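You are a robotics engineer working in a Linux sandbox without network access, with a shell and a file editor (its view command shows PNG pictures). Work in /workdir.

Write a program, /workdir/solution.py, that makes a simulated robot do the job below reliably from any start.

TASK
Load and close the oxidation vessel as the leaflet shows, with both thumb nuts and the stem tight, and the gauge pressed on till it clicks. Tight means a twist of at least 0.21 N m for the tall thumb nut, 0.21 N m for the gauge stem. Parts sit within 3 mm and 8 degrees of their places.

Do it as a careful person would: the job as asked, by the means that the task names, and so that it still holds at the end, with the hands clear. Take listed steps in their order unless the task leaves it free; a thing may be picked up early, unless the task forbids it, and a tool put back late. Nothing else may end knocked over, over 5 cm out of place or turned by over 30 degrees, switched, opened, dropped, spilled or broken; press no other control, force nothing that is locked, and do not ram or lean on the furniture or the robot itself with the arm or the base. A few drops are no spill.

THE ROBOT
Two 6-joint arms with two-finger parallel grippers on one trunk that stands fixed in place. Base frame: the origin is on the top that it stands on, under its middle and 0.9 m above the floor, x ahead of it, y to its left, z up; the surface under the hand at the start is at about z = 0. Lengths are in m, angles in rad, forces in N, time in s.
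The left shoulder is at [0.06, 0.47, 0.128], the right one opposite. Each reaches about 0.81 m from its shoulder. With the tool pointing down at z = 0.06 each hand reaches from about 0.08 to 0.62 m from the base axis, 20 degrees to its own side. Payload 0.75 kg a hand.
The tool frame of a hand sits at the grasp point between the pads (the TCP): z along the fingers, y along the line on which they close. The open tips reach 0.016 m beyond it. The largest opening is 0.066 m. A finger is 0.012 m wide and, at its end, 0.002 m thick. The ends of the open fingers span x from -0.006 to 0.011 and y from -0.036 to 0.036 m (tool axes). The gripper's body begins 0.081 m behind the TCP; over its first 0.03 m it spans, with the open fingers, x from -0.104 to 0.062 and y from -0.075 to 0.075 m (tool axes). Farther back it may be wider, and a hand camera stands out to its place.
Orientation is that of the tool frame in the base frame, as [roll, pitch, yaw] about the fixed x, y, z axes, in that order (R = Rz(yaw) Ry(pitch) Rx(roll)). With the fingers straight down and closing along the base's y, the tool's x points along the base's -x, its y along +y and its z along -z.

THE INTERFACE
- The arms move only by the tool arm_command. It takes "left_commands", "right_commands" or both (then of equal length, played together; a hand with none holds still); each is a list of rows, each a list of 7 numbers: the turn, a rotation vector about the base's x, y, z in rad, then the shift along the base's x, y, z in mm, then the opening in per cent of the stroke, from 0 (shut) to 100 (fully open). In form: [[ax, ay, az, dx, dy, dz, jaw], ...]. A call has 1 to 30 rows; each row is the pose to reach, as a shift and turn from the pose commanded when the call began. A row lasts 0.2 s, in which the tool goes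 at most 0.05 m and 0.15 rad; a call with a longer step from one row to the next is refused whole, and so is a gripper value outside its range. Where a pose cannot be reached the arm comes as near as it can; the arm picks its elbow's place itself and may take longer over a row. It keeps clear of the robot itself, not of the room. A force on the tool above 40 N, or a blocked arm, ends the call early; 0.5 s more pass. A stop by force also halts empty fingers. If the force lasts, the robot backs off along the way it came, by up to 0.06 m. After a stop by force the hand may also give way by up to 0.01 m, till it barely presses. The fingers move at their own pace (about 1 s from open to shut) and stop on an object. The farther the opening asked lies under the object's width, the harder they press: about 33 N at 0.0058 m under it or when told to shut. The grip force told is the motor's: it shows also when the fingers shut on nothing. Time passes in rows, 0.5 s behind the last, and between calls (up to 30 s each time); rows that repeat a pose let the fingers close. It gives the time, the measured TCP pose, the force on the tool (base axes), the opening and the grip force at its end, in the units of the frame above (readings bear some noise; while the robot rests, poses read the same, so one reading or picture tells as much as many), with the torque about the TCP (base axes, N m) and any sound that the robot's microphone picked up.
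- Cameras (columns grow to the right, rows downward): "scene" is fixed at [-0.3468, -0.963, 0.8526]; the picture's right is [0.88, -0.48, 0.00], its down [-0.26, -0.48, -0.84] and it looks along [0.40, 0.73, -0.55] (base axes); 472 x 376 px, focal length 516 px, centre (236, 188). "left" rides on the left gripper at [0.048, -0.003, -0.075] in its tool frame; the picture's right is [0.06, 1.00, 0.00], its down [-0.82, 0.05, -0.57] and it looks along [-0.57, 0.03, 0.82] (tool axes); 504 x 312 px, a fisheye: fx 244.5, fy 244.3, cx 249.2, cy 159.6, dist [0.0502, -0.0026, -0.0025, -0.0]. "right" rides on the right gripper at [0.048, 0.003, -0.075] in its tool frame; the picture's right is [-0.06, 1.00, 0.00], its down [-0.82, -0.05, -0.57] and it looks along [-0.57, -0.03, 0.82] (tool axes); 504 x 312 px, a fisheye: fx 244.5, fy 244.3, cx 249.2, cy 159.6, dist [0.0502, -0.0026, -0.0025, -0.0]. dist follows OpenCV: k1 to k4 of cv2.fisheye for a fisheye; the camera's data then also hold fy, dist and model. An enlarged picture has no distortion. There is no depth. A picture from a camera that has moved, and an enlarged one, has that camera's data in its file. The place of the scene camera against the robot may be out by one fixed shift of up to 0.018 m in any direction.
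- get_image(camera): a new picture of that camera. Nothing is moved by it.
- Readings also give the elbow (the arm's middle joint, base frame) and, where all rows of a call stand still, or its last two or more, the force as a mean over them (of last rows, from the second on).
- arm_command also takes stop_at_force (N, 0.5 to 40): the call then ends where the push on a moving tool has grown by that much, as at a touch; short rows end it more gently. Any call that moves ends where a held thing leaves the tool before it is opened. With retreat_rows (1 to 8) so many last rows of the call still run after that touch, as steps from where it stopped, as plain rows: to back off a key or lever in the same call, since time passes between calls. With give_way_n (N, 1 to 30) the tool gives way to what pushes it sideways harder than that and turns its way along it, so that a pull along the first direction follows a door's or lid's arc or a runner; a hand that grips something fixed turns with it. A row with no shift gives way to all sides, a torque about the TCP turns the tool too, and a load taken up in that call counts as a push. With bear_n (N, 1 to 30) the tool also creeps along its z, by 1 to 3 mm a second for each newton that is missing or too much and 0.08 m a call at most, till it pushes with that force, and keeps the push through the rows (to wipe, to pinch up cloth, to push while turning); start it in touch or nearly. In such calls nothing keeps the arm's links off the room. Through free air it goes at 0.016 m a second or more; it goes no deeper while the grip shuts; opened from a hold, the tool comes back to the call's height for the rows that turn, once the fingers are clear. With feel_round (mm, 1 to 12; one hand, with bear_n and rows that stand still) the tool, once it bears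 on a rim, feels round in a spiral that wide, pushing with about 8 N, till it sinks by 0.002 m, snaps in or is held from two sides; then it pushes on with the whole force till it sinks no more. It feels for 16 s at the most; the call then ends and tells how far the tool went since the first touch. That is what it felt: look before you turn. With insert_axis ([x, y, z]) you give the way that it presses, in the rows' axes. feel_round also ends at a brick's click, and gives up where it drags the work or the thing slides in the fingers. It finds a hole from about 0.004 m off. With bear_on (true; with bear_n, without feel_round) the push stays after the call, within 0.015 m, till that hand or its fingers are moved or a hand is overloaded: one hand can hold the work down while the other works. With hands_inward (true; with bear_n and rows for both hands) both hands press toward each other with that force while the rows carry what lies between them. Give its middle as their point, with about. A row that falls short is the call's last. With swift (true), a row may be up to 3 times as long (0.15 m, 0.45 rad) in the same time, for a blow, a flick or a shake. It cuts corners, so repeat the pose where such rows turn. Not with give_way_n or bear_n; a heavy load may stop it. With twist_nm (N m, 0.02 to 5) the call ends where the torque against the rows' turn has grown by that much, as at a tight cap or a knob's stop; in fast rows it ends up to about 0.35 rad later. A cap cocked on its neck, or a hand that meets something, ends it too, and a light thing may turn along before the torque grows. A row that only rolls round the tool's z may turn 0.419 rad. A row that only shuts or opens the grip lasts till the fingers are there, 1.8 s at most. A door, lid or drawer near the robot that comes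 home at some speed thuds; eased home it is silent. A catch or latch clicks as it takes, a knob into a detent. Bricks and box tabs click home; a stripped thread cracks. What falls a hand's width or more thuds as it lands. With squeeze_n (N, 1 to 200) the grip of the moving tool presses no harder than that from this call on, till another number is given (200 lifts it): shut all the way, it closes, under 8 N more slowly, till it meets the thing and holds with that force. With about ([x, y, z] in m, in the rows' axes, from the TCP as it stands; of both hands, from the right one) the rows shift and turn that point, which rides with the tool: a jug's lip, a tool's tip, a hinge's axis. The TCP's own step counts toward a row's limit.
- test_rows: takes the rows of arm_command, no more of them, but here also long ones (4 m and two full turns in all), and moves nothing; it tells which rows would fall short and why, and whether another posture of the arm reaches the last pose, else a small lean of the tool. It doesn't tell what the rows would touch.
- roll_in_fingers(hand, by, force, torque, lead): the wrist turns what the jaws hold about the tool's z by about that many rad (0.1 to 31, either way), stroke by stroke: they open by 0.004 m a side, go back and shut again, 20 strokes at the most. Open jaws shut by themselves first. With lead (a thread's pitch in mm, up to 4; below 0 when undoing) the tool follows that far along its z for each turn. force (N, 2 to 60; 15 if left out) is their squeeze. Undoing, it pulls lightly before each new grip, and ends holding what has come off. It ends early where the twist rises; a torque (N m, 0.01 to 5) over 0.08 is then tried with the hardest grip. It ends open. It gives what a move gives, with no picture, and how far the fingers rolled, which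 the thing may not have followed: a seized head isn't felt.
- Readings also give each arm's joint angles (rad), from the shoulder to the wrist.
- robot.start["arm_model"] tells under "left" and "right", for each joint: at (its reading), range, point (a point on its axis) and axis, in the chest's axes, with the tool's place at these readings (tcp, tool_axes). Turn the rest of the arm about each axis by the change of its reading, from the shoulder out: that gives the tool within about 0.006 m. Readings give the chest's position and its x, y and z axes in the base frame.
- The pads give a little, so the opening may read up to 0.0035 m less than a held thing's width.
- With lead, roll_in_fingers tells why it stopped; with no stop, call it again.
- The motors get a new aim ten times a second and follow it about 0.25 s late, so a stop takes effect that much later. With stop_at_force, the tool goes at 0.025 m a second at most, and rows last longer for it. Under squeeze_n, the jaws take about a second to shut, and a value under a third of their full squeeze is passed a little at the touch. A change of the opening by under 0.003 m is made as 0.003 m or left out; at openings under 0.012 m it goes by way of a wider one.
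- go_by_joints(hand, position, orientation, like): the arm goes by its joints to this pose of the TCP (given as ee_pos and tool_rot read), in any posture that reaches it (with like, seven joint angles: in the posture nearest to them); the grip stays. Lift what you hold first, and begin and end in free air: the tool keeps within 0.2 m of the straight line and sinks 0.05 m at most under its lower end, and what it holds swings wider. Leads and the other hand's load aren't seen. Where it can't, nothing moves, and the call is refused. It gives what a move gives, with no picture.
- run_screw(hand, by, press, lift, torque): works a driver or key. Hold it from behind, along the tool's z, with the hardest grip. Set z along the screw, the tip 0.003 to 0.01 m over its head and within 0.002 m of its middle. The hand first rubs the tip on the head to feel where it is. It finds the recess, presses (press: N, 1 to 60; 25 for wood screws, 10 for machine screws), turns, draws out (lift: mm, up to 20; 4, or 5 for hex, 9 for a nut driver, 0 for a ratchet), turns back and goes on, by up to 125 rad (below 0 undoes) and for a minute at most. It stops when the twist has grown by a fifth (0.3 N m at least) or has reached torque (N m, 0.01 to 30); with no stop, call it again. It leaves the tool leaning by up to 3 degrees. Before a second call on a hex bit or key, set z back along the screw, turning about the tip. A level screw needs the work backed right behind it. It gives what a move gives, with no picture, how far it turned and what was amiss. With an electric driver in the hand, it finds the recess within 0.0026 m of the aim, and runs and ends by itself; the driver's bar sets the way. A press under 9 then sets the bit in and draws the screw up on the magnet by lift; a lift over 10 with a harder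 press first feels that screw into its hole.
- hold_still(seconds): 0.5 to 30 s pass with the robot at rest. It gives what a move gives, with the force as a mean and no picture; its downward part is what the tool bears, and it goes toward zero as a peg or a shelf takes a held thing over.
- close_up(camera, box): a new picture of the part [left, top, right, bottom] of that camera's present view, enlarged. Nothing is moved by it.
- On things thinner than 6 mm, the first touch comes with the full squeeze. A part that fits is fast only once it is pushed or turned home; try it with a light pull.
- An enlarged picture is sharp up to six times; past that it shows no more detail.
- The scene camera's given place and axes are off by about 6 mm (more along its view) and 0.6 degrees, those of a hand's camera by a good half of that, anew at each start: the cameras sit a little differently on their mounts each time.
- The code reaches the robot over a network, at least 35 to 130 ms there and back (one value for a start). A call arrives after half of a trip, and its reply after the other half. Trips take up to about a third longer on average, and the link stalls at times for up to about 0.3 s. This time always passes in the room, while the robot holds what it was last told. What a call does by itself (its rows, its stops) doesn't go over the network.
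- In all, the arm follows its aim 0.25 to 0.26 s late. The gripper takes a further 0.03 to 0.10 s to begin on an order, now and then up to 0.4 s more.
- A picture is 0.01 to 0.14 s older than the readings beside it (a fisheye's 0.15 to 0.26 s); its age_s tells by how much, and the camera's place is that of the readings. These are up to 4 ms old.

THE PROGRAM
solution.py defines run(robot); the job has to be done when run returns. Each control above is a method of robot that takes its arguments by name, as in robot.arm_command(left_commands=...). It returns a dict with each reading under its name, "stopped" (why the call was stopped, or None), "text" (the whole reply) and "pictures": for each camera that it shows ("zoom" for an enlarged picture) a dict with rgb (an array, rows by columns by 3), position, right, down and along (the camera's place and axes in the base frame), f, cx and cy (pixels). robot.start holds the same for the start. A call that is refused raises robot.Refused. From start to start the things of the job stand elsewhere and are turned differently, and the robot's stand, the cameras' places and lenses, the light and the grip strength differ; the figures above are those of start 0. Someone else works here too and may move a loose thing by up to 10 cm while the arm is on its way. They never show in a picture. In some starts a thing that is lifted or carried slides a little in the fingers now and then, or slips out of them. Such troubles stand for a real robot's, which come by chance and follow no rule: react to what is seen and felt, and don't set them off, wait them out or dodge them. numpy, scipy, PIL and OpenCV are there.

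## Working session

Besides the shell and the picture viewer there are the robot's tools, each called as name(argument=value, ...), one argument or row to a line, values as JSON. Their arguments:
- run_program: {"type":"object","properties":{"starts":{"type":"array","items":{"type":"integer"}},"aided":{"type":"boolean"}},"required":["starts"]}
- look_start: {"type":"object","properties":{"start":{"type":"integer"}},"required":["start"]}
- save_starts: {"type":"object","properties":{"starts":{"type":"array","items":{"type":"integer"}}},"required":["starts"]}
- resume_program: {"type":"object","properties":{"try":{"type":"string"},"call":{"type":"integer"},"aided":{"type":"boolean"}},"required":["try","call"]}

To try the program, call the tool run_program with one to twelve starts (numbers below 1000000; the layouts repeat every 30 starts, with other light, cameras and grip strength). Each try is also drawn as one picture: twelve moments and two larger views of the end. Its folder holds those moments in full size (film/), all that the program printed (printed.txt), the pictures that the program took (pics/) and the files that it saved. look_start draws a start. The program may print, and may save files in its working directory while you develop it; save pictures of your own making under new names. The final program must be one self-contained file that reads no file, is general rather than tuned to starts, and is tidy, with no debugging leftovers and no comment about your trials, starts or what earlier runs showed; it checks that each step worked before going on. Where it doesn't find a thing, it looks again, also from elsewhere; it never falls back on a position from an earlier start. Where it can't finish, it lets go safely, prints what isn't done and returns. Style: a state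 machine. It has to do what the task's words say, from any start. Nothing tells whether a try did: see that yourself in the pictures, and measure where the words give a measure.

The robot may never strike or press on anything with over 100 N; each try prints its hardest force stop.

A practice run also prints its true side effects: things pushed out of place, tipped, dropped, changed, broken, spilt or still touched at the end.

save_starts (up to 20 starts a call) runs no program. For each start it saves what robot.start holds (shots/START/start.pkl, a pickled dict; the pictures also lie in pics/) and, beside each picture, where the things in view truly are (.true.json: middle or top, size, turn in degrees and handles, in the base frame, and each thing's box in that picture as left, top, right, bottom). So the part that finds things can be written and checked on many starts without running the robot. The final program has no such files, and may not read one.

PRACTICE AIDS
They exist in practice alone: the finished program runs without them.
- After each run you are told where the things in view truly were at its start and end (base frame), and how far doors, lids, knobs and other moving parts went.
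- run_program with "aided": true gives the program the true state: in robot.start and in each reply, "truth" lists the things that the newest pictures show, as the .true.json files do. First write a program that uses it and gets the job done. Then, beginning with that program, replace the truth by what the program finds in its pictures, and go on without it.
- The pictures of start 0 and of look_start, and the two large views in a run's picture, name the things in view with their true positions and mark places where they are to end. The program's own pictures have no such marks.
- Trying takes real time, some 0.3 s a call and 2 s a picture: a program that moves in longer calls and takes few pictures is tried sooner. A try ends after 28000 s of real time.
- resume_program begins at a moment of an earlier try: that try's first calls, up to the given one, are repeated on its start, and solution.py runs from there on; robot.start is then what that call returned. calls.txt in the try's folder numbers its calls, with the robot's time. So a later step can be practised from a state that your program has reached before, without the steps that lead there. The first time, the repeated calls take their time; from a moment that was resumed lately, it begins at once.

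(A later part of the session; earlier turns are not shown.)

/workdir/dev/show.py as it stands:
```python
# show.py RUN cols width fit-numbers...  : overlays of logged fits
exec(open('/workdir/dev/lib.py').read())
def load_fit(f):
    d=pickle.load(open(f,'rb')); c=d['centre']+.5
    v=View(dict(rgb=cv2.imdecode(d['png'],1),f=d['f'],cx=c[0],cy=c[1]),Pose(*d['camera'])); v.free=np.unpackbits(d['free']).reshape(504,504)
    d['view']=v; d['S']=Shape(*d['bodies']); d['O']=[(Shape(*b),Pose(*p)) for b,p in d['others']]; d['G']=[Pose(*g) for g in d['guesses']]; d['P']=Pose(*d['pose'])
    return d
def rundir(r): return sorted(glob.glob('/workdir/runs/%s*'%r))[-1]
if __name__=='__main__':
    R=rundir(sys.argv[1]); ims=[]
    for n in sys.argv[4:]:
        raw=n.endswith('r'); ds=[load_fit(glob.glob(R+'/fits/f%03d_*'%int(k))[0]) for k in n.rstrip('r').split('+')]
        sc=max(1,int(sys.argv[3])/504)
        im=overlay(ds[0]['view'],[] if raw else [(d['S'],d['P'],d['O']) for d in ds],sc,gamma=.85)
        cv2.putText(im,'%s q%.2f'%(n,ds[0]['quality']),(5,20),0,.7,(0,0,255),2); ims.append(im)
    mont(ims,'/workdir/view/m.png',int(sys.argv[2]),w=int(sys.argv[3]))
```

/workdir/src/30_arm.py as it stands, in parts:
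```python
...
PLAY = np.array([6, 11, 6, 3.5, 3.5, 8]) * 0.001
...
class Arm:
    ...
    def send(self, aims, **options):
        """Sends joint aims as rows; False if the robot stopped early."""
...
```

```bash
cd /workdir; for d in runs/021*; do echo $d; cat $d/log.txt | grep -v "CHECKP\|approach\| f0.*\(mix\|VESSEL\|LINER\|COVER\|SPRING\)" | cut -c1-230; done
```

```text
runs/021_start0
[0] PLAN head right 0.0 [ 0.51  1.48  2.22 -0.03  0.84  0.79]
[4] f001_HEAD q 0.64 n 543 p [ 276.3 -343.8    1.3] d [0.4 3.3 1.3] lean 0.2
[6] f002_HEAD q 0.65 n 630 p [ 276.2 -343.7    1.1] d [-0.1  0.1 -0.2] lean 0.2
[6] grasp miss [ 0.165  -0.1258 41.9184] 0.040799999999999996
[8] f003_HEAD q 0.69 n 785 p [ 276.2 -343.9    1.3] d [ 0.1 -0.3  0.2] lean 0.3
[8] grasp miss [-0.0095  0.8271  0.0853]
[9] closed 0.0554 33.2 [-0.2559  0.8674 -0.1475]
[11] f004_HEAD q 0.73 n 749 p [ 271.4 -345.9   39.6] d [-0.   0.2  0.2] lean 1.1
[11] held 0.0554 [3.3157 0.1955 5.117 ] [-0.2616 -0.1121  0.2314]
[13] f005_HEAD q 0.69 n 749 p [244.2 -24.  117.4] d [-0. -0. -0.] lean 0.1
[13] miss [-5.45   -3.5153 -5.3172] 0.0615087130917538
[17] f007_HEAD q 0.68 n 749 p [238.9 -27.6 112.3] d [ 0.  0. -0.] lean 0.1
[17] miss [-0.1825 -0.1968 -0.4544] 0.1384912002158581
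[18] lowered [ 0.2246 -0.7169  4.1592] [0.3, 0.0, -2.2]
[19] f009_HEAD q 0.69 n 741 p [239.2 -28.  102.5] d [ 0.  0. -0.] lean 0.4
[19]   seen [ 0.4346 -0.3845 16.9876]
[20] lowered [0.2658 0.1996 3.1164] [-0.6, 0.1, 10.1]
[21] f011_HEAD q 0.70 n 732 p [239.1 -28.   88.8] d [ 0.  -0.   0.2] lean 0.3
[21]   seen [-0.0958 -0.3786  3.4808]
[25] f014_HEAD q 0.67 n 623 p [239.2 -27.8  88.8] d [ 0.4 -0.8  1.9] lean 0.3
[25] inspect head 0.6717946323245193 [-0.8294 -0.3866  1.9018] 0.2944035964016821 z 0.08990184090672199
[25] TRUTH [{'name': 'steel vessel head', 'centre': [0.241, -0.03, 0.113], 'size': [0.148, 0.062, 0.05], 'yaw': 90.0, 'tilt': 0, 'foot_top_z': [0.088, 0.138]}]
[25] PLAN gasket right 0.0 [ 1.41  1.31  2.01 -0.03  0.87  1.03]
[28] f015_GASKET q 0.68 n 267 p [ 106.9 -162.5   15.9] d [-1.1  2.5 -0.1] lean 0.1
[30] f016_GASKET q 0.61 n 399 p [ 106.7 -162.5   15.9] d [-0.2  0.1  0.1] lean 0.2
[30] grasp miss [-0.1224  0.7229 10.1191] 0.010499999999999999
[32] f017_GASKET q 0.60 n 447 p [ 106.9 -162.6   15.2] d [ 0.2 -0.1 -0.8] lean 0.2
[32] grasp miss [ 0.369  -0.1815  2.8898]
[34] closed 0.0226 8.9 [ 0.7406  0.8238 -1.5681]
[36] f018_GASKET q 0.59 n 359 p [ 107.  -164.3   54.2] d [ 0.1  0.3 -0.3] lean 0.8
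[36] held 0.0226 [ 4.0571  0.1913 10.7694] [ 0.8301 -0.314  -0.0902]
[38]       big miss right [ 0.6  6.  -9.2] [-3.9  1.4 -0.1] q0 [ 1.41  1.38  1.95 -0.02  1.    1.03] q [ 1.21  0.87  0.89 -0.04  1.63 -1.89] dq [   4.  -82. -101.   -2.   90.    5.]
[39] f019_GASKET q 0.62 n 141 p [239.4 -22.8 142.4] d [-0.2  0.1 -0.2] lean 4.0
[39] miss [ 1.8345 -4.9592  0.0592] 3.9559753723125195
[41] f021_GASKET q 0.59 n 143 p [240.7 -27.6 143.7] d [-0.1 -0.  -0.1] lean 0.4
[41] miss [ 0.4925 -0.1064 -1.0098] 0.40914582466720106
[42] lowered [-0.2125 -0.8265  1.6909] [-0.4, 0.2, 1.6]
[43] f023_GASKET q 0.79 n 102 p [240.7 -28.4 132.4] d [ 0.1 -0.   0. ] lean 0.5
[43]   seen [-0.3516 -0.6622  5.1411]
[47] f026_GASKET q 0.88 n 122 p [241.  -27.9 126.4] d [ 0.  -0.3 -1. ] lean 1.3
[47] inspect gasket 0.8786512669454857 [-0.32   -0.0062 -0.9507] 1.3410409983310367 z 0.12765118669291858
[47] TRUTH [{'name': 'copper gasket', 'centre': [0.241, -0.031, 0.129], 'size': [0.024, 0.023, 0.002], 'yaw': 70.0, 'tilt': 0, 'foot_top_z': [0.128, 0.13]}]
[47] PLAN stem right 77.0 [0.76 1.31 2.11 0.15 0.43 2.8 ]
[50]       big miss right [-3.  -1.5  9. ] [1.  2.5 0.7] q0 [ 1.18  0.94  0.91 -0.01  1.64 -1.92] q [0.71 1.51 2.09 0.18 0.69 2.75] dq [-29.  17. -19.  74.  65. -78.]
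[51] f027_STEM q 0.71 n 291 p [ 345.8 -168.6   15. ] d [ 1.3 -0.2 -0.4] lean 96.3
[53] f028_STEM q 0.60 n 374 p [ 345.7 -168.5   15.1] d [-0.   0.1  0.1] lean 96.3
[53] grasp miss [ 0.124   0.0954 20.1845] 0.021429809056619068
[55] f029_STEM q 0.66 n 392 p [ 346.1 -168.5   14.4] d [ 0.3  0.  -0.6] lean 96.0
[55] grasp miss [ 0.9162 -0.3435  1.0738]
[57] closed 0.018 32.6 [ 1.1363 -0.3816  0.032 ]
[59] f030_STEM q 0.60 n 351 p [ 344.7 -169.4   54.1] d [ 0.1  0.3 -0.3] lean 95.8
[59] held 0.018 [ 4.7815  0.0627 11.9324] [-0.0207 -0.0024 -0.459 ]
[61]       big miss right [0.1 5.1 0.7] [-3.3  2.1  0.5] q0 [0.75 1.41 2.06 0.11 0.6  2.87] q [ 0.24  1.15  2.23  1.59  1.22 -2.56] dq [ 27.  33. -21. -39. -57. 104.]
[62] f031_STEM q 0.62 n 349 p [ 313.2 -208.2   25.1] d [-0.   0.1 -0.1] lean 3.4
[62] standing [ 0.3132 -0.2082  0.0251] 3.4236917113302567
[64] f032_STEM q 0.60 n 348 p [ 315.2 -210.1   13.3] d [-0.1 -0.  -0. ] lean 0.2
[64] standing [ 0.3152 -0.2101  0.0133] 0.162465610769427
[65] stood [ 0.3162 -0.2084 -0.002 ] 1.128794060482631
[68] PLAN stem right 0.0 [ 0.8   1.21  1.73 -0.03  1.05 -0.24]
[71] f033_STEM q 0.59 n 382 p [ 315.3 -209.5    0.1] d [-1.3 -1.3  0.1] lean 0.7
[73] f034_STEM q 0.57 n 537 p [ 315.6 -209.6    0.1] d [ 0.3 -0.2  0. ] lean 0.9
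[73] grasp miss [ 0.0851  0.2694 20.1446] 0.020499999999999997
[75] f035_STEM q 0.55 n 586 p [ 315.2 -209.5   -0.4] d [-0.3  0.1 -0.5] lean 0.7
[75] grasp miss [-0.0646  0.6335  2.0846]
[77] closed 0.018 33.2 [-0.3999  0.5732 -1.1548]
[79] f036_STEM q 0.52 n 481 p [ 313.2 -211.2   37.3] d [-0.   0.5 -0.5] lean 0.5
[79] held 0.018 [ 2.6343  0.1674 10.8854] [-0.0066 -0.4653  0.1437]
[80]       big miss right [ 4.3  6.9 -6.1] [-5.   0.4 -0.3] q0 [ 0.8   1.27  1.68 -0.02  1.17 -0.25] q [ 1.19  0.85  0.68 -0.05  1.83  2.25] dq [   8. -112. -161.  -28.  132.    8.]
[81] f037_STEM q 0.48 n 361 p [243.1 -26.5 145.1] d [ 0.1 -0.4 -0.8] lean 4.5
[81] miss [-3.1299 -0.1172 -3.0229] 4.4656319426471205
[86] f039_STEM q 0.48 n 367 p [240.6 -27.  141.8] d [-0.  -0.1 -0.1] lean 0.2
[86] miss [-0.5554  0.3812  0.5551] 0.15468983674528927
[90] f041_STEM q 0.46 n 375 p [239.3 -26.5 140.8] d [-0.   0.  -0.1] lean 0.3
[90] miss [ 0.8187 -0.0952  1.4634] 0.3480374199880238
[92] f043_STEM q 0.49 n 372 p [240.4 -26.3 145.2] d [ 0.  -0.1  0. ] lean 0.4
[92] miss [-0.2613 -0.2668 -2.9025] 0.37273564433713047
[94] f045_STEM q 0.45 n 379 p [240.3 -26.8 133.7] d [-0.1  0.1 -0. ] lean 0.6
[94] pushed [-0.0393 -0.3501 -0.5884] [1.6, 6.1, 2.6] [([0.241, -0.03, 0.166], 150.0, 0, [0.136, 0.197])]
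[96] f047_STEM q 0.47 n 377 p [240.4 -26.8 133.7] d [-0.1 -0.3  0.1] lean 0.7
[96] pushed [ 0.0243 -0.246  -0.6569] [1.4, 6.3, 6.1] [([0.241, -0.03, 0.166], 150.0, 0, [0.136, 0.197])]
[97] ROLL [ 0.2402 -0.0299  0.1971] [ 1.19  0.96  0.89 -0.02  1.65  2.66] 0.0655 {'stopped': None, 'clock': 224.6, 'fingers rolled': 2.461, 'strokes': 4}
[98]     [([0.24, -0.031, 0.166], 28.0, 0, [0.135, 0.196])]
[99] ROLL [ 0.2424 -0.0296  0.1829] [ 1.18  0.96  0.94 -0.01  1.6   3.06] 0.0658 {'stopped': None, 'clock': 287.4, 'fingers rolled': 3.159, 'strokes': 3}
[100]     [([0.241, -0.031, 0.165], -151.0, 0, [0.135, 0.196])]
[101] STOP roll_in_fingers the grip shut on nothing
[101] ROLL [ 0.2407 -0.0264  0.1655] [ 1.18  0.96  0.99 -0.    1.53  3.06] 0.0125 {'stopped': 'the grip shut on nothing', 'clock': 361.8, 'fingers rolled': 1.065, 'strokes': 2}
[102]     [([0.241, -0.03, 0.165], 151.0, 0, [0.134, 0.196])]
[105] f050_STEM q 0.49 n 458 p [240.1 -27.1 133.7] d [-0.2 -0.5 -1.2] lean 1.0
[105] inspect stem 0.4949822830651219 [-0.4006  0.4747 -1.182 ] 1.012708597355083 z 0.13471984731806416
runs/021_start1
[15]       big miss right [  1.7   4.3 -13.2] [-1.3  2.4  0.1] q0 [-0.04  1.85  1.48  0.03  1.73 -0.03] q [0.18 1.03 0.64 0.4  1.9  1.9 ] dq [ 16. -30.  -4. -14.  16.  15.]
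[27]       big miss right [-3.  -1.6  9.2] [-1.3  1.3  1.8] q0 [0.46 1.02 0.7  0.53 1.59 2.14] q [ 1.35  1.77  1.27 -0.07  1.8   0.25] dq [-11. -24. -59.  27.  59. -36.]
[31]       big miss right [  0.5   4.9 -13.4] [-2.1  0.   0.2] q0 [ 1.77  2.11  1.75 -0.53  1.24 -2.77] q [ 1.63  0.93  0.46 -0.53  1.91 -2.72] dq [ -3. -29.  -1.   2.   6. -10.]
[36]       big miss right [ 2.7  0.3 -1.2] [-0.5  2.3  1.9] q0 [ 0.44  1.37  1.01  0.45  1.79 -2.01] q [0.32 1.24 0.99 0.97 1.9  1.96] dq [ -0. -45. -50.  17.  52.  20.]
[40]       big miss right [-1.5 -2.7  2. ] [1.6 1.8 0.2] q0 [ 1.94  1.01  0.53 -0.48  2.01  2.15] q [-0.04  1.82  1.47  0.05  1.77 -0.07] dq [-40. -19. -25.  35.  39. -32.]
[48]       big miss left [-1.7  0.6 -0.4] [ 2.9 -1.1 -0.6] q0 [-0.74  0.84  0.42 -0.68  1.8  -2.47] q [-1.72  0.94  0.57  0.78  1.93  1.3 ] dq [ -8. -29. -39.  27.  41.  50.]
[53] PLAN washer left 0.0 [-1.3   1.19  1.85  0.02  0.9  -1.17]
[56]       big miss left [-3.6  5.1  3.9] [ 1.8  0.9 -0.6] q0 [-0.94  0.9   0.38 -0.22  1.78  2.64] q [-1.3   1.28  1.78  0.02  1.1  -1.16] dq [ -3.   3. -10.  -6.  48.  10.]
[57] f013_WASHER q 0.71 n 248 p [152.3 132.5  15.3] d [-1.7 -0.5 -0.7] lean 0.1
[59] f014_WASHER q 0.66 n 382 p [152.4 132.9  15.6] d [0.  0.3 0.3] lean 0.3
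[59] grasp miss [ 0.2995  0.0001 11.0981] 0.0105
[61] f015_WASHER q 0.65 n 439 p [152.5 132.7  15.6] d [ 0.2 -0.1  0. ] lean 0.5
[61] grasp miss [-0.0005 -0.3759  2.628 ]
[63] closed 0.0186 9.3 [-1.3005  0.9553 -1.2042]
[65] f016_WASHER q 0.55 n 344 p [150.3 134.5  54.6] d [-0.9  0.3  0.8] lean 3.5
[65] held 0.0186 [ 3.1666  0.1396 10.0536] [-0.791   3.0536 -0.4787]
[66]       big miss left [ 2.5 -3.2 -5.3] [ 1.2 -1.8  0.2] q0 [-1.3   1.27  1.81  0.01  1.02 -1.16] q [-1.22  0.93  1.09  0.11  1.42 -2.06] dq [-13. -24. -20.  37.   6. -22.]
[67] f017_WASHER q 0.70 n 152 p [241.4  29.5 115.4] d [ 0.1  0.3 -0.9] lean 1.5
[67] miss [-2.3027  2.1205 -2.3139] 1.5182354721609463
[72] f019_WASHER q 0.71 n 148 p [238.3  30.9 112.3] d [ 0.   0.1 -0.1] lean 0.4
[72] miss [0.9235 0.5208 0.4629] 0.3672322075569827
[77] f021_WASHER q 0.72 n 148 p [239.   30.8 111.1] d [ 0.1  0.  -0.1] lean 0.3
[77] miss [-0.4687  0.8788  2.4061] 0.3312012164074867
[81] f023_WASHER q 0.71 n 149 p [238.4  31.7 113.8] d [ 0.   0.  -0.1] lean 0.2
[81] miss [ 0.7748 -0.3147 -0.8478] 0.19554102497803322
[82] lowered [-0.2947 -0.069  -0.749 ] [-1.2, 2.4, 0.6]
[83] f025_WASHER q 0.65 n 102 p [238.1  31.7  99. ] d [ 0.1 -0.  -0.1] lean 0.4
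[83]   seen [-0.6658  0.2096 12.2901]
[84] lowered [-0.0294 -0.0098  0.1623] [1.0, -0.9, 2.0]
[85] f027_WASHER q 0.66 n 104 p [238.   31.7  98.9] d [ 0. -0. -0.] lean 0.5
[85]   seen [-0.7438  0.271  12.0846]
[89] f030_WASHER q 0.77 n 162 p [239.1  32.6  86.2] d [ 0.1  1.2 -0.4] lean 1.5
[89] inspect washer 0.7650995200882383 [ 1.1694 -0.0888 -0.4029] 1.5207781944939336 z 0.08759713154356294
[89] TRUTH [{'name': 'steel washer', 'centre': [0.24, 0.033, 0.089], 'size': [0.02, 0.019, 0.002], 'yaw': -27.0, 'tilt': 0, 'foot_top_z': [0.088, 0.09]}, {'name': 'steel washer', 'centre': [0.158, 0.085, 0.017], 'size': [0.02, 0.0
runs/021_start4
[0] PLAN liner left 0.0 [-0.7   0.85  1.09  0.05  1.32 -1.82]
[6] grasp miss [-1.1234 -0.0972 20.4643] 0.01950000000000001
[8] grasp miss [-1.1344 -0.2267  3.1852]
[10] closed 0.0455 9.2 [-0.9405 -1.6725 -2.4844]
[12] held 0.0455 [2.2383 0.3427 7.1086] [-0.5075 -0.2567  0.0829]
[14]       big miss left [ 6.4 -3.3 -5.7] [ 4.9 -0.3 -0.2] q0 [-0.7   0.88  1.01  0.05  1.44 -1.82] q [-1.14  0.72  0.57  0.1   1.8   2.26] dq [  -8. -106. -162.   44.  130.    4.]
[15] miss [-6.6087 -5.4812 -0.9694] 5.468119705027412
[18] miss [-0.2347 -0.6115  0.5023] 0.21393735412762263
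[19] lowered [-1.9622  0.7388  0.7517] [1.6, -1.3, -1.5]
[20]   seen [ 0.6995  0.4356 59.7054]
[21] lowered [ 0.7206 -0.1919 -0.301 ] [1.4, -2.8, 3.8]
[22]   seen [ 1.6054 -1.548  -0.6255]
[26] inspect liner 0.3761180057827523 [ 0.9062  0.8832 -1.2849] 1.7962302486056427 z 0.01871506513044546
[26] TRUTH [{'name': 'glass liner', 'centre': [0.29, 0.02, 0.062], 'size': [0.046, 0.046, 0.084], 'yaw': -98.0, 'tilt': 0, 'foot_top_z': [0.02, 0.104]}]
[26] PLAN cover right 0.0 [ 0.99  0.51  0.67 -0.08  1.41 -1.78]
[27]       big miss left [-1.5 -0.7 13.4] [2.2 3.4 0.3] q0 [-1.13  0.86  0.92  0.06  1.5   2.25] q [-0.07  1.79  1.4   0.1   1.81 -0.07] dq [-41. -50. -91.  46. 102. -27.]
[30]       big miss right [ -7.2  -3.  -15.2] [-1.8  3.  -0.2] q0 [ 0.    1.84  1.45 -0.05  1.75  0.01] q [ 0.99  0.5   0.56 -0.05  1.57 -1.78] dq [ -1. -33. -10.  24.  34.   1.]
[35] grasp miss [ 1.1745  1.024  14.6362] 0.01249999999999999
[37] grasp miss [1.0475 0.9774 1.4617]
[39] closed 0.014 8.7 [ 0.7001  0.3257 -1.9395]
[41] held 0.014 [ 5.0195 -0.7354 10.5626] [-0.1962 -0.633   0.1543]
[43] miss [ 3.3091 -2.7893 -6.3671] 1.8118320697921688
[46] miss [ 0.427  -0.4909  0.3599] 0.17073167098961742
[47] lowered [ 1.3269 -1.0268  0.6918] [2.7, 7.4, 3.0]
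[48]   seen [ 1.184  -0.0386  1.8032]
[52] inspect cover 0.7836854801314914 [-0.0189 -0.9734  0.8635] 0.7298111875289874 z 0.10037854712924746
[52] TRUTH [{'name': 'white liner cover', 'centre': [0.29, 0.021, 0.11], 'size': [0.046, 0.046, 0.017], 'yaw': -151.0, 'tilt': 0, 'foot_top_z': [0.101, 0.118]}]
[52] PLAN spring left 0.0 [-1.35  0.84  1.32  0.05  1.09 -0.58]
[59] grasp miss [-1.161  -1.0701 20.1027] 0.0175
[61] grasp miss [-2.0483 -1.4147  1.7696]
[63] closed 0.022 6.0 [-2.7323 -0.6537  1.0135]
[65] held 0.022 [ 0.3576  0.3869 13.344 ] [0.1677 0.3798 0.2122]
[66]       big miss left [ 1.7 -2.6 -5.8] [ 2.6  3.8 -0.1] q0 [-1.35  0.88  1.26  0.05  1.18 -0.57] q [-1.1   0.76  0.75  0.01  1.65  1.49] dq [  15.  -78. -112.  -37.  105.   14.]
[67] miss [ 0.9051  1.214  -1.8853] 5.0807308183752165
[71] miss [-0.4847  0.0334 -0.3767] 0.3933868124636584
[72] lowered [-0.3549  0.3418 -3.0629] [1.1, -2.2, 4.6]
[73]   seen [ 1.4157  1.0936 -2.7848]
[77] inspect spring 0.5768000999484499 [ 1.478  -2.0189 -8.0035] 0.9209811792045943 z 0.10137509110951151
[77] TRUTH [{'name': 'hold-down spring', 'centre': [0.294, 0.024, 0.122], 'size': [0.023, 0.022, 0.016], 'yaw': 69.0, 'tilt': 25, 'foot_top_z': [0.108, 0.136]}]
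[77] PLAN ring left 0.0 [-0.95  1.32  2.01  0.05  0.86 -1.43]
[80]       big miss left [-4.4  3.1 11.5] [4.1 2.6 0.5] q0 [-1.12  0.84  0.8   0.06  1.59  1.47] q [-0.96  1.39  1.89  0.06  1.15 -1.45] dq [ -9. -17. -62.   6. 129. -20.]
[81] f039_RING q 0.69 n 467 p [230.  248.2  16.2] d [-0.   0.2  0.2] lean 0.4
[85] f040_RING q 0.62 n 471 p [229.7 248.2  16.7] d [-0.3  0.   0.5] lean 0.2
[85] grasp miss [-0.9214  0.4081  8.317 ] 0.008499999999999997
[87] f041_RING q 0.61 n 491 p [230.1 248.1  16.5] d [ 0.4 -0.1 -0.2] lean 0.2
[87] grasp miss [-0.716   0.969   2.5185]
[89] closed 0.0049 13.1 [-0.6131  0.6204 -0.8348]
[91] f042_RING q 0.58 n 410 p [229.7 248.8  56.9] d [-0.5 -0.2  0.1] lean 2.0
[91] held 0.0049 [ 3.4013 26.675  13.1783] [-0.9861 -1.1146 -0.0178]
[93]       big miss left [  5.4  -1.8 -10.2] [ 4.   1.5 -0.2] q0 [-0.95  1.4   1.95  0.06  1.01 -1.44] q [-1.11  0.85  0.94  0.09  1.56  2.04] dq [  4. -77. -90.  10.  86.   9.]
[94] f043_RING q 0.55 n 369 p [295.8  20.7 118.6] d [-0.  -0.1  1. ] lean 3.1
[94] miss [-3.4692 -0.4955 -4.4393] 3.119576391004149
[98] f045_RING q 0.56 n 345 p [292.5  19.7 115.9] d [-0.   0.  -0.2] lean 0.5
[98] miss [ 0.0996  0.5947 -1.1861] 0.5333423101721337
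[99] lowered [-0.3371  0.2612  0.1532] [1.4, 0.2, 2.3]
[100] f047_RING q 0.58 n 341 p [292.2  19.9 111.2] d [ 0.1  0.1 -0. ] lean 1.1
[100]   seen [-0.1464 -0.6641 22.5302]
[104] f050_RING q 0.73 n 346 p [291.8  18.8  87.6] d [-0.4 -1.   2. ] lean 2.7
[104] inspect ring 0.7278869954360233 [-0.9874  0.4993  2.0104] 2.68166348723344 z 0.08938892644422196
[104] TRUTH [{'name': 'black seal ring', 'centre': [0.29, 0.019, 0.09], 'size': [0.059, 0.059, 0.004], 'yaw': 76.0, 'tilt': 0, 'foot_top_z': [0.088, 0.092]}]
[104] PLAN head right 0.0 [ 0.69  1.24  1.9  -0.08  0.91 -0.07]
[105]       big miss left [-0.9 -2.1 10.9] [ 2.4  3.  -0. ] q0 [-1.12  0.91  0.92  0.09  1.59  2.02] q [-0.07  1.79  1.41  0.1   1.8  -0.07] dq [-49. -44. -77.  49.  86. -29.]
[108] f051_HEAD q 0.71 n 564 p [ 322.4 -267.2    0.5] d [0.5 0.8 0.5] lean 0.3
[110] f052_HEAD q 0.60 n 631 p [ 322.6 -267.3    0.9] d [ 0.3 -0.1  0.4] lean 0.4
[110] grasp miss [ 0.2393 -0.5992 38.9225] 0.04079999999999999
[112] f053_HEAD q 0.65 n 777 p [ 322.6 -267.2    1. ] d [0.  0.1 0.1] lean 0.7
[112] grasp miss [-0.3346 -0.3209  1.2258]
[114] closed 0.0556 31.9 [-0.6782 -0.4437  0.1544]
[116] f054_HEAD q 0.64 n 715 p [ 319.5 -270.6   37.8] d [ 0.4 -0.6 -0.1] lean 1.2
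[116] held 0.0556 [ 2.9234 -0.6617  5.7426] [-0.012  -0.2299  0.3659]
[117]       big miss right [  5.6   7.2 -15.5] [-2.  -1.5  0. ] q0 [ 0.68  1.31  1.85 -0.07  1.06 -0.09] q [ 1.17  0.51  0.27 -0.11  1.83  0.68] dq [  10.  -93. -122.  -39.   50.    0.]
[118] f055_HEAD q 0.72 n 718 p [297.5  26.8 114.6] d [-0. -0. -0.] lean 2.6
[118] miss [-3.6784 -7.5861 -0.4317] 2.5870373981199353
[123] f057_HEAD q 0.71 n 723 p [293.6  18.7 115.2] d [-0. -0. -0.] lean 0.1
[123] miss [ 0.07    1.0888 -2.1034] 0.09672520443329269
[125] f059_HEAD q 0.71 n 720 p [294.3  19.7 112.4] d [-0. -0.  0.] lean 0.1
[125] miss [-0.2823 -0.2275 -0.326 ] 0.1391885565746356
[126] lowered [-0.3519 -0.1644  0.9346] [2.1, 7.9, -3.4]
[127] f061_HEAD q 0.67 n 709 p [293.8  19.5 100. ] d [ 0.  0. -0.] lean 0.1
[127]   seen [ 0.087  -0.5438 10.0402]
[128] lowered [-0.2649 -0.5208  4.26  ] [3.4, 10.1, 1.2]
[129] f063_HEAD q 0.68 n 703 p [293.1  19.3  94.1] d [0.1 0.  0. ] lean 1.1
[129]   seen [ 0.1984 -1.2856  5.3954]
[133] f066_HEAD q 0.68 n 683 p [293.2  19.2  93.9] d [ 0.3 -1.2  5.8] lean 0.7
[133] inspect head 0.6798606520614306 [-1.3175 -0.1664  5.8201] 0.6900341063897285 z 0.09782013881671156
[133] TRUTH [{'name': 'steel vessel head', 'centre': [0.29, 0.019, 0.117], 'size': [0.148, 0.062, 0.05], 'yaw': -90.0, 'tilt': 0, 'foot_top_z': [0.092, 0.142]}]
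[133] PLAN washer left 0.0 [-1.02  1.2   1.87  0.05  0.9  -1.26]
[137] f067_WASHER q 0.68 n 253 p [246.3 180.1  16.3] d [0.3 0.1 0.3] lean 0.1
[139] f068_WASHER q 0.65 n 383 p [246.3 180.1  16.5] d [-0.  -0.1  0.2] lean 0.1
[139] grasp miss [-0.0356  0.9771  9.3305] 0.010499999999999995
[141] f069_WASHER q 0.58 n 439 p [246.3 180.1  16.5] d [0.1 0.1 0. ] lean 0.1
[141] grasp miss [-0.4392  0.83    1.9839]
[143] closed 0.0196 6.7 [-0.6555  0.8086 -0.3874]
[145] f070_WASHER q 0.59 n 360 p [246.1 180.   57.2] d [ 0.3  0.3 -0.6] lean 0.4
[145] held 0.0196 [ 2.5503  0.2051 12.171 ] [-0.0837 -0.2037 -0.204 ]
[146]       big miss left [ 3.5 -1.9 -5.3] [0.4 2.8 0.2] q0 [-1.02  1.28  1.81  0.05  1.03 -1.25] q [-1.04  0.98  1.17  0.01  1.42  0.25] dq [ 21. -37. -39. -37.  34.  24.]
[147] f071_WASHER q 0.51 n 135 p [293.7  80.4 116.9] d [ 0.3 -0.2  0. ] lean 3.3
[147] miss [-1.8259  1.66   -7.2919] 3.3248540849450223
[152] f073_WASHER q 0.55 n 128 p [291.5  81.7 109.7] d [ 0.2 -0.3  0.3] lean 0.4
[152] miss [ 0.4681  0.407  -0.6422] 0.35568859508617
[153] lowered [ 0.1934 -0.1369  3.6159] [1.4, 0.8, 7.4]
[154] f075_WASHER q 0.51 n 107 p [291.8  81.4 100.5] d [-0.  0.  0.] lean 0.2
[154]   seen [-0.738  -0.2496  9.6021]
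[158] f078_WASHER q 0.41 n 184 p [291.5  82.2 103.7] d [-0.  -1.9  6.2] lean 1.9
[158] inspect washer 0.41415977128758913 [-1.9949  0.0542  6.1579] 1.8991800094587539 z 0.1046579457951839
[158] TRUTH [{'name': 'steel washer', 'centre': [0.29, 0.082, 0.101], 'size': [0.02, 0.019, 0.002], 'yaw': -165.0, 'tilt': 0, 'foot_top_z': [0.1, 0.102]}, {'name': 'steel washer', 'centre': [0.257, 0.132, 0.017], 'size': [0.02, 0.
[158] PLAN nut left 46.0 [-1.08  1.15  1.96 -0.62  1.06  2.25]
[160]       big miss left [-0.9  3.2  9.1] [0.2 3.3 0.5] q0 [-1.06  1.04  1.17  0.05  1.41  0.23] q [-0.96  1.23  1.85 -0.57  1.31  2.21] dq [ 25.   0. -10. -28.  61.   6.]
[161] f079_NUT q 0.39 n 298 p [ 76.1 140.4   6.2] d [-0.5 -8.8 -4. ] lean 78.5
[163] f080_NUT q 0.43 n 462 p [ 78.7 142.8   7.7] d [2.6 1.7 1.7] lean 77.8
[163] grasp miss [ 1.3739 -1.381  23.0367] 0.025967907991069128
[167] f081_NUT q 0.46 n 446 p [ 76.7 142.7   6.9] d [-2.   0.  -0.9] lean 78.1
[167] grasp miss [-1.5218 -1.0293 27.3253] 0.025967907991069128
[169] f082_NUT q 0.45 n 454 p [ 76.7 142.7   6.8] d [ 0.1  0.  -0.1] lean 78.0
[169] grasp miss [ 0.579  -0.543  25.6571] 0.025967907991069128
[171] f083_NUT q 0.33 n 477 p [ 77.  142.    6.8] d [ 0.2 -0.7  0.1] lean 77.5
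[171] grasp miss [0.2467 0.5476 2.1975]
[173] closed 0.0262 32.7 [ 0.3043  0.7378 -1.4259]
[175] f084_NUT q 0.41 n 346 p [ 78.4 141.9  48.3] d [ 1.9 -0.2  1.5] lean 77.6
[175] held 0.0262 [4.632  0.3693 6.793 ] [-0.3381  0.6191 -0.1447]
[176]       big miss left [ 2.7  2.  -3.7] [ 1.9  0.2 -1.5] q0 [-1.14  1.2   1.84 -0.5   1.19  2.11] q [-1.76  1.29  2.14  1.22  0.78  1.05] dq [ 17.   1.   6. -11. -22.  55.]
[177] f085_NUT q 0.40 n 338 p [142.3 118.1  21. ] d [-0.  -0.1  0.1] lean 1.9
[177] standing [0.1423 0.1181 0.021 ] 1.8797968529386178
[179] f086_NUT q 0.39 n 337 p [138.9 115.1  12.7] d [-0.1  0.   0.1] lean 0.2
[179] standing [0.1389 0.1151 0.0127] 0.23310838708951653
[180] stood [0.1413 0.1105 0.0002] 1.4165056729964862
[183] PLAN nut left 0.0 [-1.37  1.16  1.75  0.05  0.98 -0.32]
[186]       big miss left [-0.3  1.1 -4.8] [ 2.4 -0.   1.3] q0 [-1.87  1.32  2.19  1.23  0.84  0.94] q [-1.38  1.22  1.64  0.06  1.18 -0.35] dq [ -5. -27. -19.   9.  32. -31.]
[187] f087_NUT q 0.30 n 309 p [141.3 110.8  -1.9] d [ 0.1  0.4 -1.9] lean 0.2
[189] REFIND [{'name': 'tall thumb nut', 'centre': [0.14, 0.112, 0.02], 'size': [0.028, 0.028, 0.04], 'yaw': 145.0, 'tilt': 0, 'foot_top_z': [0.0, 0.04]}, {'name': 'tall thumb nut', 'centre': [0.221, -0.314, 0.014], 'size': [0.028
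[189] PLAN nut left 0.0 [-1.37  1.16  1.75  0.05  0.97 -0.32]
[192] f088_NUT q 0.31 n 304 p [141.4 111.2  -1.2] d [ 1.3 -0.8 -1.2] lean 0.2
[194] f089_NUT q 0.36 n 461 p [140.9 111.9  -0. ] d [-0.4  0.6  1.2] lean 0.4
[194] grasp miss [ 0.4759 -0.3641 17.8712] 0.018100000000000005
[196] f090_NUT q 0.37 n 502 p [140.9 111.9   0.6] d [-0.   0.   0.6] lean 0.3
[196] grasp miss [-0.684   0.339   0.7057]
[197] closed 0.0262 31.9 [-0.6163 -0.1676  0.2259]
[199] f091_NUT q 0.42 n 342 p [141.  112.4  39.7] d [ 0.3 -0.1 -0.3] lean 0.5
[199] held 0.0262 [ 2.7452  0.2165 11.0431] [-0.104   0.2142  0.0697]
[200]       big miss left [ 2.  -3.  -7.2] [ 3.4 -0.6 -0.1] q0 [-1.37  1.23  1.69  0.05  1.11 -0.32] q [-1.07  1.    1.1   0.09  1.51 -1.88] dq [-17. -48. -49.  39.  46. -18.]
[201] f092_NUT q 0.45 n 244 p [293.5  82.6 113.2] d [ 0.5  0.8 -1.7] lean 2.8
[201] miss [-3.0143 -0.4837  2.3372] 2.756465549248525
[204] f094_NUT q 0.45 n 252 p [290.9  81.6 115.7] d [ 0.   0.1 -0.2] lean 0.3
[204] miss [-0.5251  0.501  -0.549 ] 0.25219507341544656
[209] f096_NUT q 0.46 n 260 p [290.1  81.8 114.8] d [-0.   0.  -0.1] lean 0.2
[209] miss [0.382  0.2886 0.0936] 0.1942209445808688
[211] f098_NUT q 0.47 n 258 p [291.2  82.8 107.7] d [-0.1 -0.2 -0.1] lean 1.0
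[211] pushed [0.7894 0.3093 1.9727] [2.7, -0.3, 9.1] [([0.29, 0.082, 0.129], -106.0, 0, [0.109, 0.149]), ([0.221, -0.314, 0.014], -167.0, 90, [0.0, 0.028])]
[213] f100_NUT q 0.46 n 262 p [291.5  82.5 107.5] d [-0.1  0.1  0.1] lean 1.1
[213] f101_mix q 0.48 n 406 p [292.   20.8  -1.2] d [ 0.2 -0.2 -0.6] lean 0.7
[213] pushed [0.7282 0.2405 2.3846] [2.0, 0.2, 13.1] [([0.29, 0.082, 0.129], -106.0, 0, [0.109, 0.149]), ([0.221, -0.314, 0.014], -167.0, 90, [0.0, 0.028])]
[214] ROLL [0.2902 0.081  0.1549] [-1.07  1.02  1.15  0.06  1.46  1.27] 0.0658 {'stopped': None, 'clock': 411.6, 'fingers rolled': 6.301, 'strokes': 3}
[215]     [([0.29, 0.082, 0.128], -103.0, 0, [0.108, 0.148]), ([0.221, -0.314, 0.014], -167.0, 90, [0.0, 0.028])]
[216] ROLL [0.2921 0.0823 0.152 ] [-1.06  1.02  1.15  0.06  1.46  1.28] 0.0413 {'stopped': None, 'clock': 451.3, 'fingers rolled': 6.301, 'strokes': 5}
[217]     [([0.29, 0.082, 0.127], -143.0, 0, [0.107, 0.147]), ([0.221, -0.314, 0.014], -167.0, 90, [0.0, 0.028])]
[218] ROLL [0.2919 0.0813 0.1499] [-1.06  1.02  1.15  0.06  1.45  1.28] 0.0416 {'stopped': None, 'clock': 480.4, 'fingers rolled': 6.301, 'strokes': 3}
[219]     [([0.29, 0.082, 0.125], -145.0, 0, [0.105, 0.145]), ([0.221, -0.314, 0.014], -167.0, 90, [0.0, 0.028])]
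[220] ROLL [0.2909 0.0824 0.1494] [-1.06  1.02  1.15  0.05  1.46  1.29] 0.0416 {'stopped': None, 'clock': 509.7, 'fingers rolled': 6.301, 'strokes': 3}
[221]     [([0.29, 0.082, 0.124], -146.0, 0, [0.104, 0.144]), ([0.221, -0.314, 0.014], -167.0, 90, [0.0, 0.028])]
[222] ROLL [0.2917 0.0811 0.1497] [-1.06  1.02  1.15  0.05  1.45  1.29] 0.0416 {'stopped': None, 'clock': 538.9, 'fingers rolled': 6.301, 'strokes': 3}
[223]     [([0.29, 0.082, 0.123], -146.0, 0, [0.103, 0.143]), ([0.221, -0.314, 0.014], -167.0, 90, [0.0, 0.028])]
[224] ROLL [0.291  0.0825 0.1493] [-1.06  1.02  1.15  0.05  1.46  1.3 ] 0.0416 {'stopped': None, 'clock': 567.9, 'fingers rolled': 6.301, 'strokes': 3}
[225]     [([0.29, 0.082, 0.122], -147.0, 0, [0.102, 0.142]), ([0.221, -0.314, 0.014], -167.0, 90, [0.0, 0.028])]
[226] ROLL [0.2926 0.0827 0.1499] [-1.05  1.02  1.15  0.05  1.46  1.31] 0.0416 {'stopped': None, 'clock': 596.7, 'fingers rolled': 6.301, 'strokes': 3}
[227]     [([0.29, 0.082, 0.12], -147.0, 0, [0.1, 0.14]), ([0.221, -0.314, 0.014], -167.0, 90, [0.0, 0.028])]
[228] STOP roll_in_fingers the twist at the wrist rose to the torque asked for
[228] ROLL [0.2914 0.0824 0.1482] [-1.05  1.01  1.15  0.04  1.46  0.1 ] 0.0413 {'stopped': 'the twist at the wrist rose to the torque asked for', 'clock': 634.0, 'fingers rolled': 5.079, 'strokes': 4}
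[229]     [([0.29, 0.082, 0.119], -56.0, 0, [0.099, 0.139]), ([0.221, -0.314, 0.014], -167.0, 90, [0.0, 0.028])]
[232] f102_mix q 0.42 n 802 p [291.6  21.1   0.3] d [-0.1  0.7  1.6] lean 0.4
[232] f103_NUT q 0.37 n 320 p [292.6  82.3  98.2] d [ 1.2 -0.9 -8.1] lean 1.7
[232] inspect nut 0.3669711849160493 [-0.7523 -1.628  -8.1456] 1.707030629820706 z 0.09785436800676948
```

```bash
cd /workdir
grep " f0.*SPRING\| f06[2-6]\| f07[5-8]" runs/021_start4/log.txt | cut -c1-120; python3 dev/show.py 021_start4 4 450 35r 37r 38r 66+65 78+77 83 90 94+95 98+99 103+102 63+64 73+74
```

```text
[57] f027_SPRING q 0.39 n 330 p [174.7  16.3  -3.4] d [ 3.7 -0.7 -3.4] lean 0.3
[59] f028_SPRING q 0.41 n 478 p [175.4  15.   -6.2] d [ 0.6 -1.2 -2.8] lean 1.2
[61] f029_SPRING q 0.43 n 552 p [175.8  14.7  -5.5] d [ 0.4 -0.3  0.7] lean 0.8
[65] f030_SPRING q 0.53 n 414 p [176.3  13.9  29.9] d [ 0.5  0.  -0.8] lean 0.8
[67] f031_SPRING q 0.53 n 241 p [291.8  19.9 124.5] d [ 0.3 -0.1  0.8] lean 5.1
[71] f033_SPRING q 0.53 n 236 p [292.9  21.  123. ] d [ 0.  -0.   0.1] lean 0.4
[73] f035_SPRING q 0.36 n 126 p [294.2  21.7 106.9] d [ 1.5  0.8 -0.5] lean 1.7
[77] f038_SPRING q 0.58 n 207 p [294.5  22.6 102.5] d [ 2.   1.6 -8. ] lean 0.9
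[127] f062_mix q 0.61 n 401 p [292.5  20.9  -2. ] d [-0.1  0.3 -0.1] lean 0.9
[129] f063_HEAD q 0.68 n 703 p [293.1  19.3  94.1] d [0.1 0.  0. ] lean 1.1
[129] f064_mix q 0.62 n 396 p [292.   21.1  -3.2] d [-0.7  0.4 -1.3] lean 0.6
[133] f065_mix q 0.65 n 370 p [292.1  20.8  -3.9] d [ 0.  -0.2 -0.7] lean 0.5
[133] f066_HEAD q 0.68 n 683 p [293.2  19.2  93.9] d [ 0.3 -1.2  5.8] lean 0.7
[154] f075_WASHER q 0.51 n 107 p [291.8  81.4 100.5] d [-0.  0.  0.] lean 0.2
[154] f076_mix q 0.38 n 531 p [292.9  18.6  -6.9] d [-0.  -0.6 -2.3] lean 0.6
[158] f077_mix q 0.35 n 1073 p [292.   20.4   0.2] d [-0.7  2.3  7.1] lean 1.0
[158] f078_WASHER q 0.41 n 184 p [291.5  82.2 103.7] d [-0.  -1.9  6.2] lean 1.9
```

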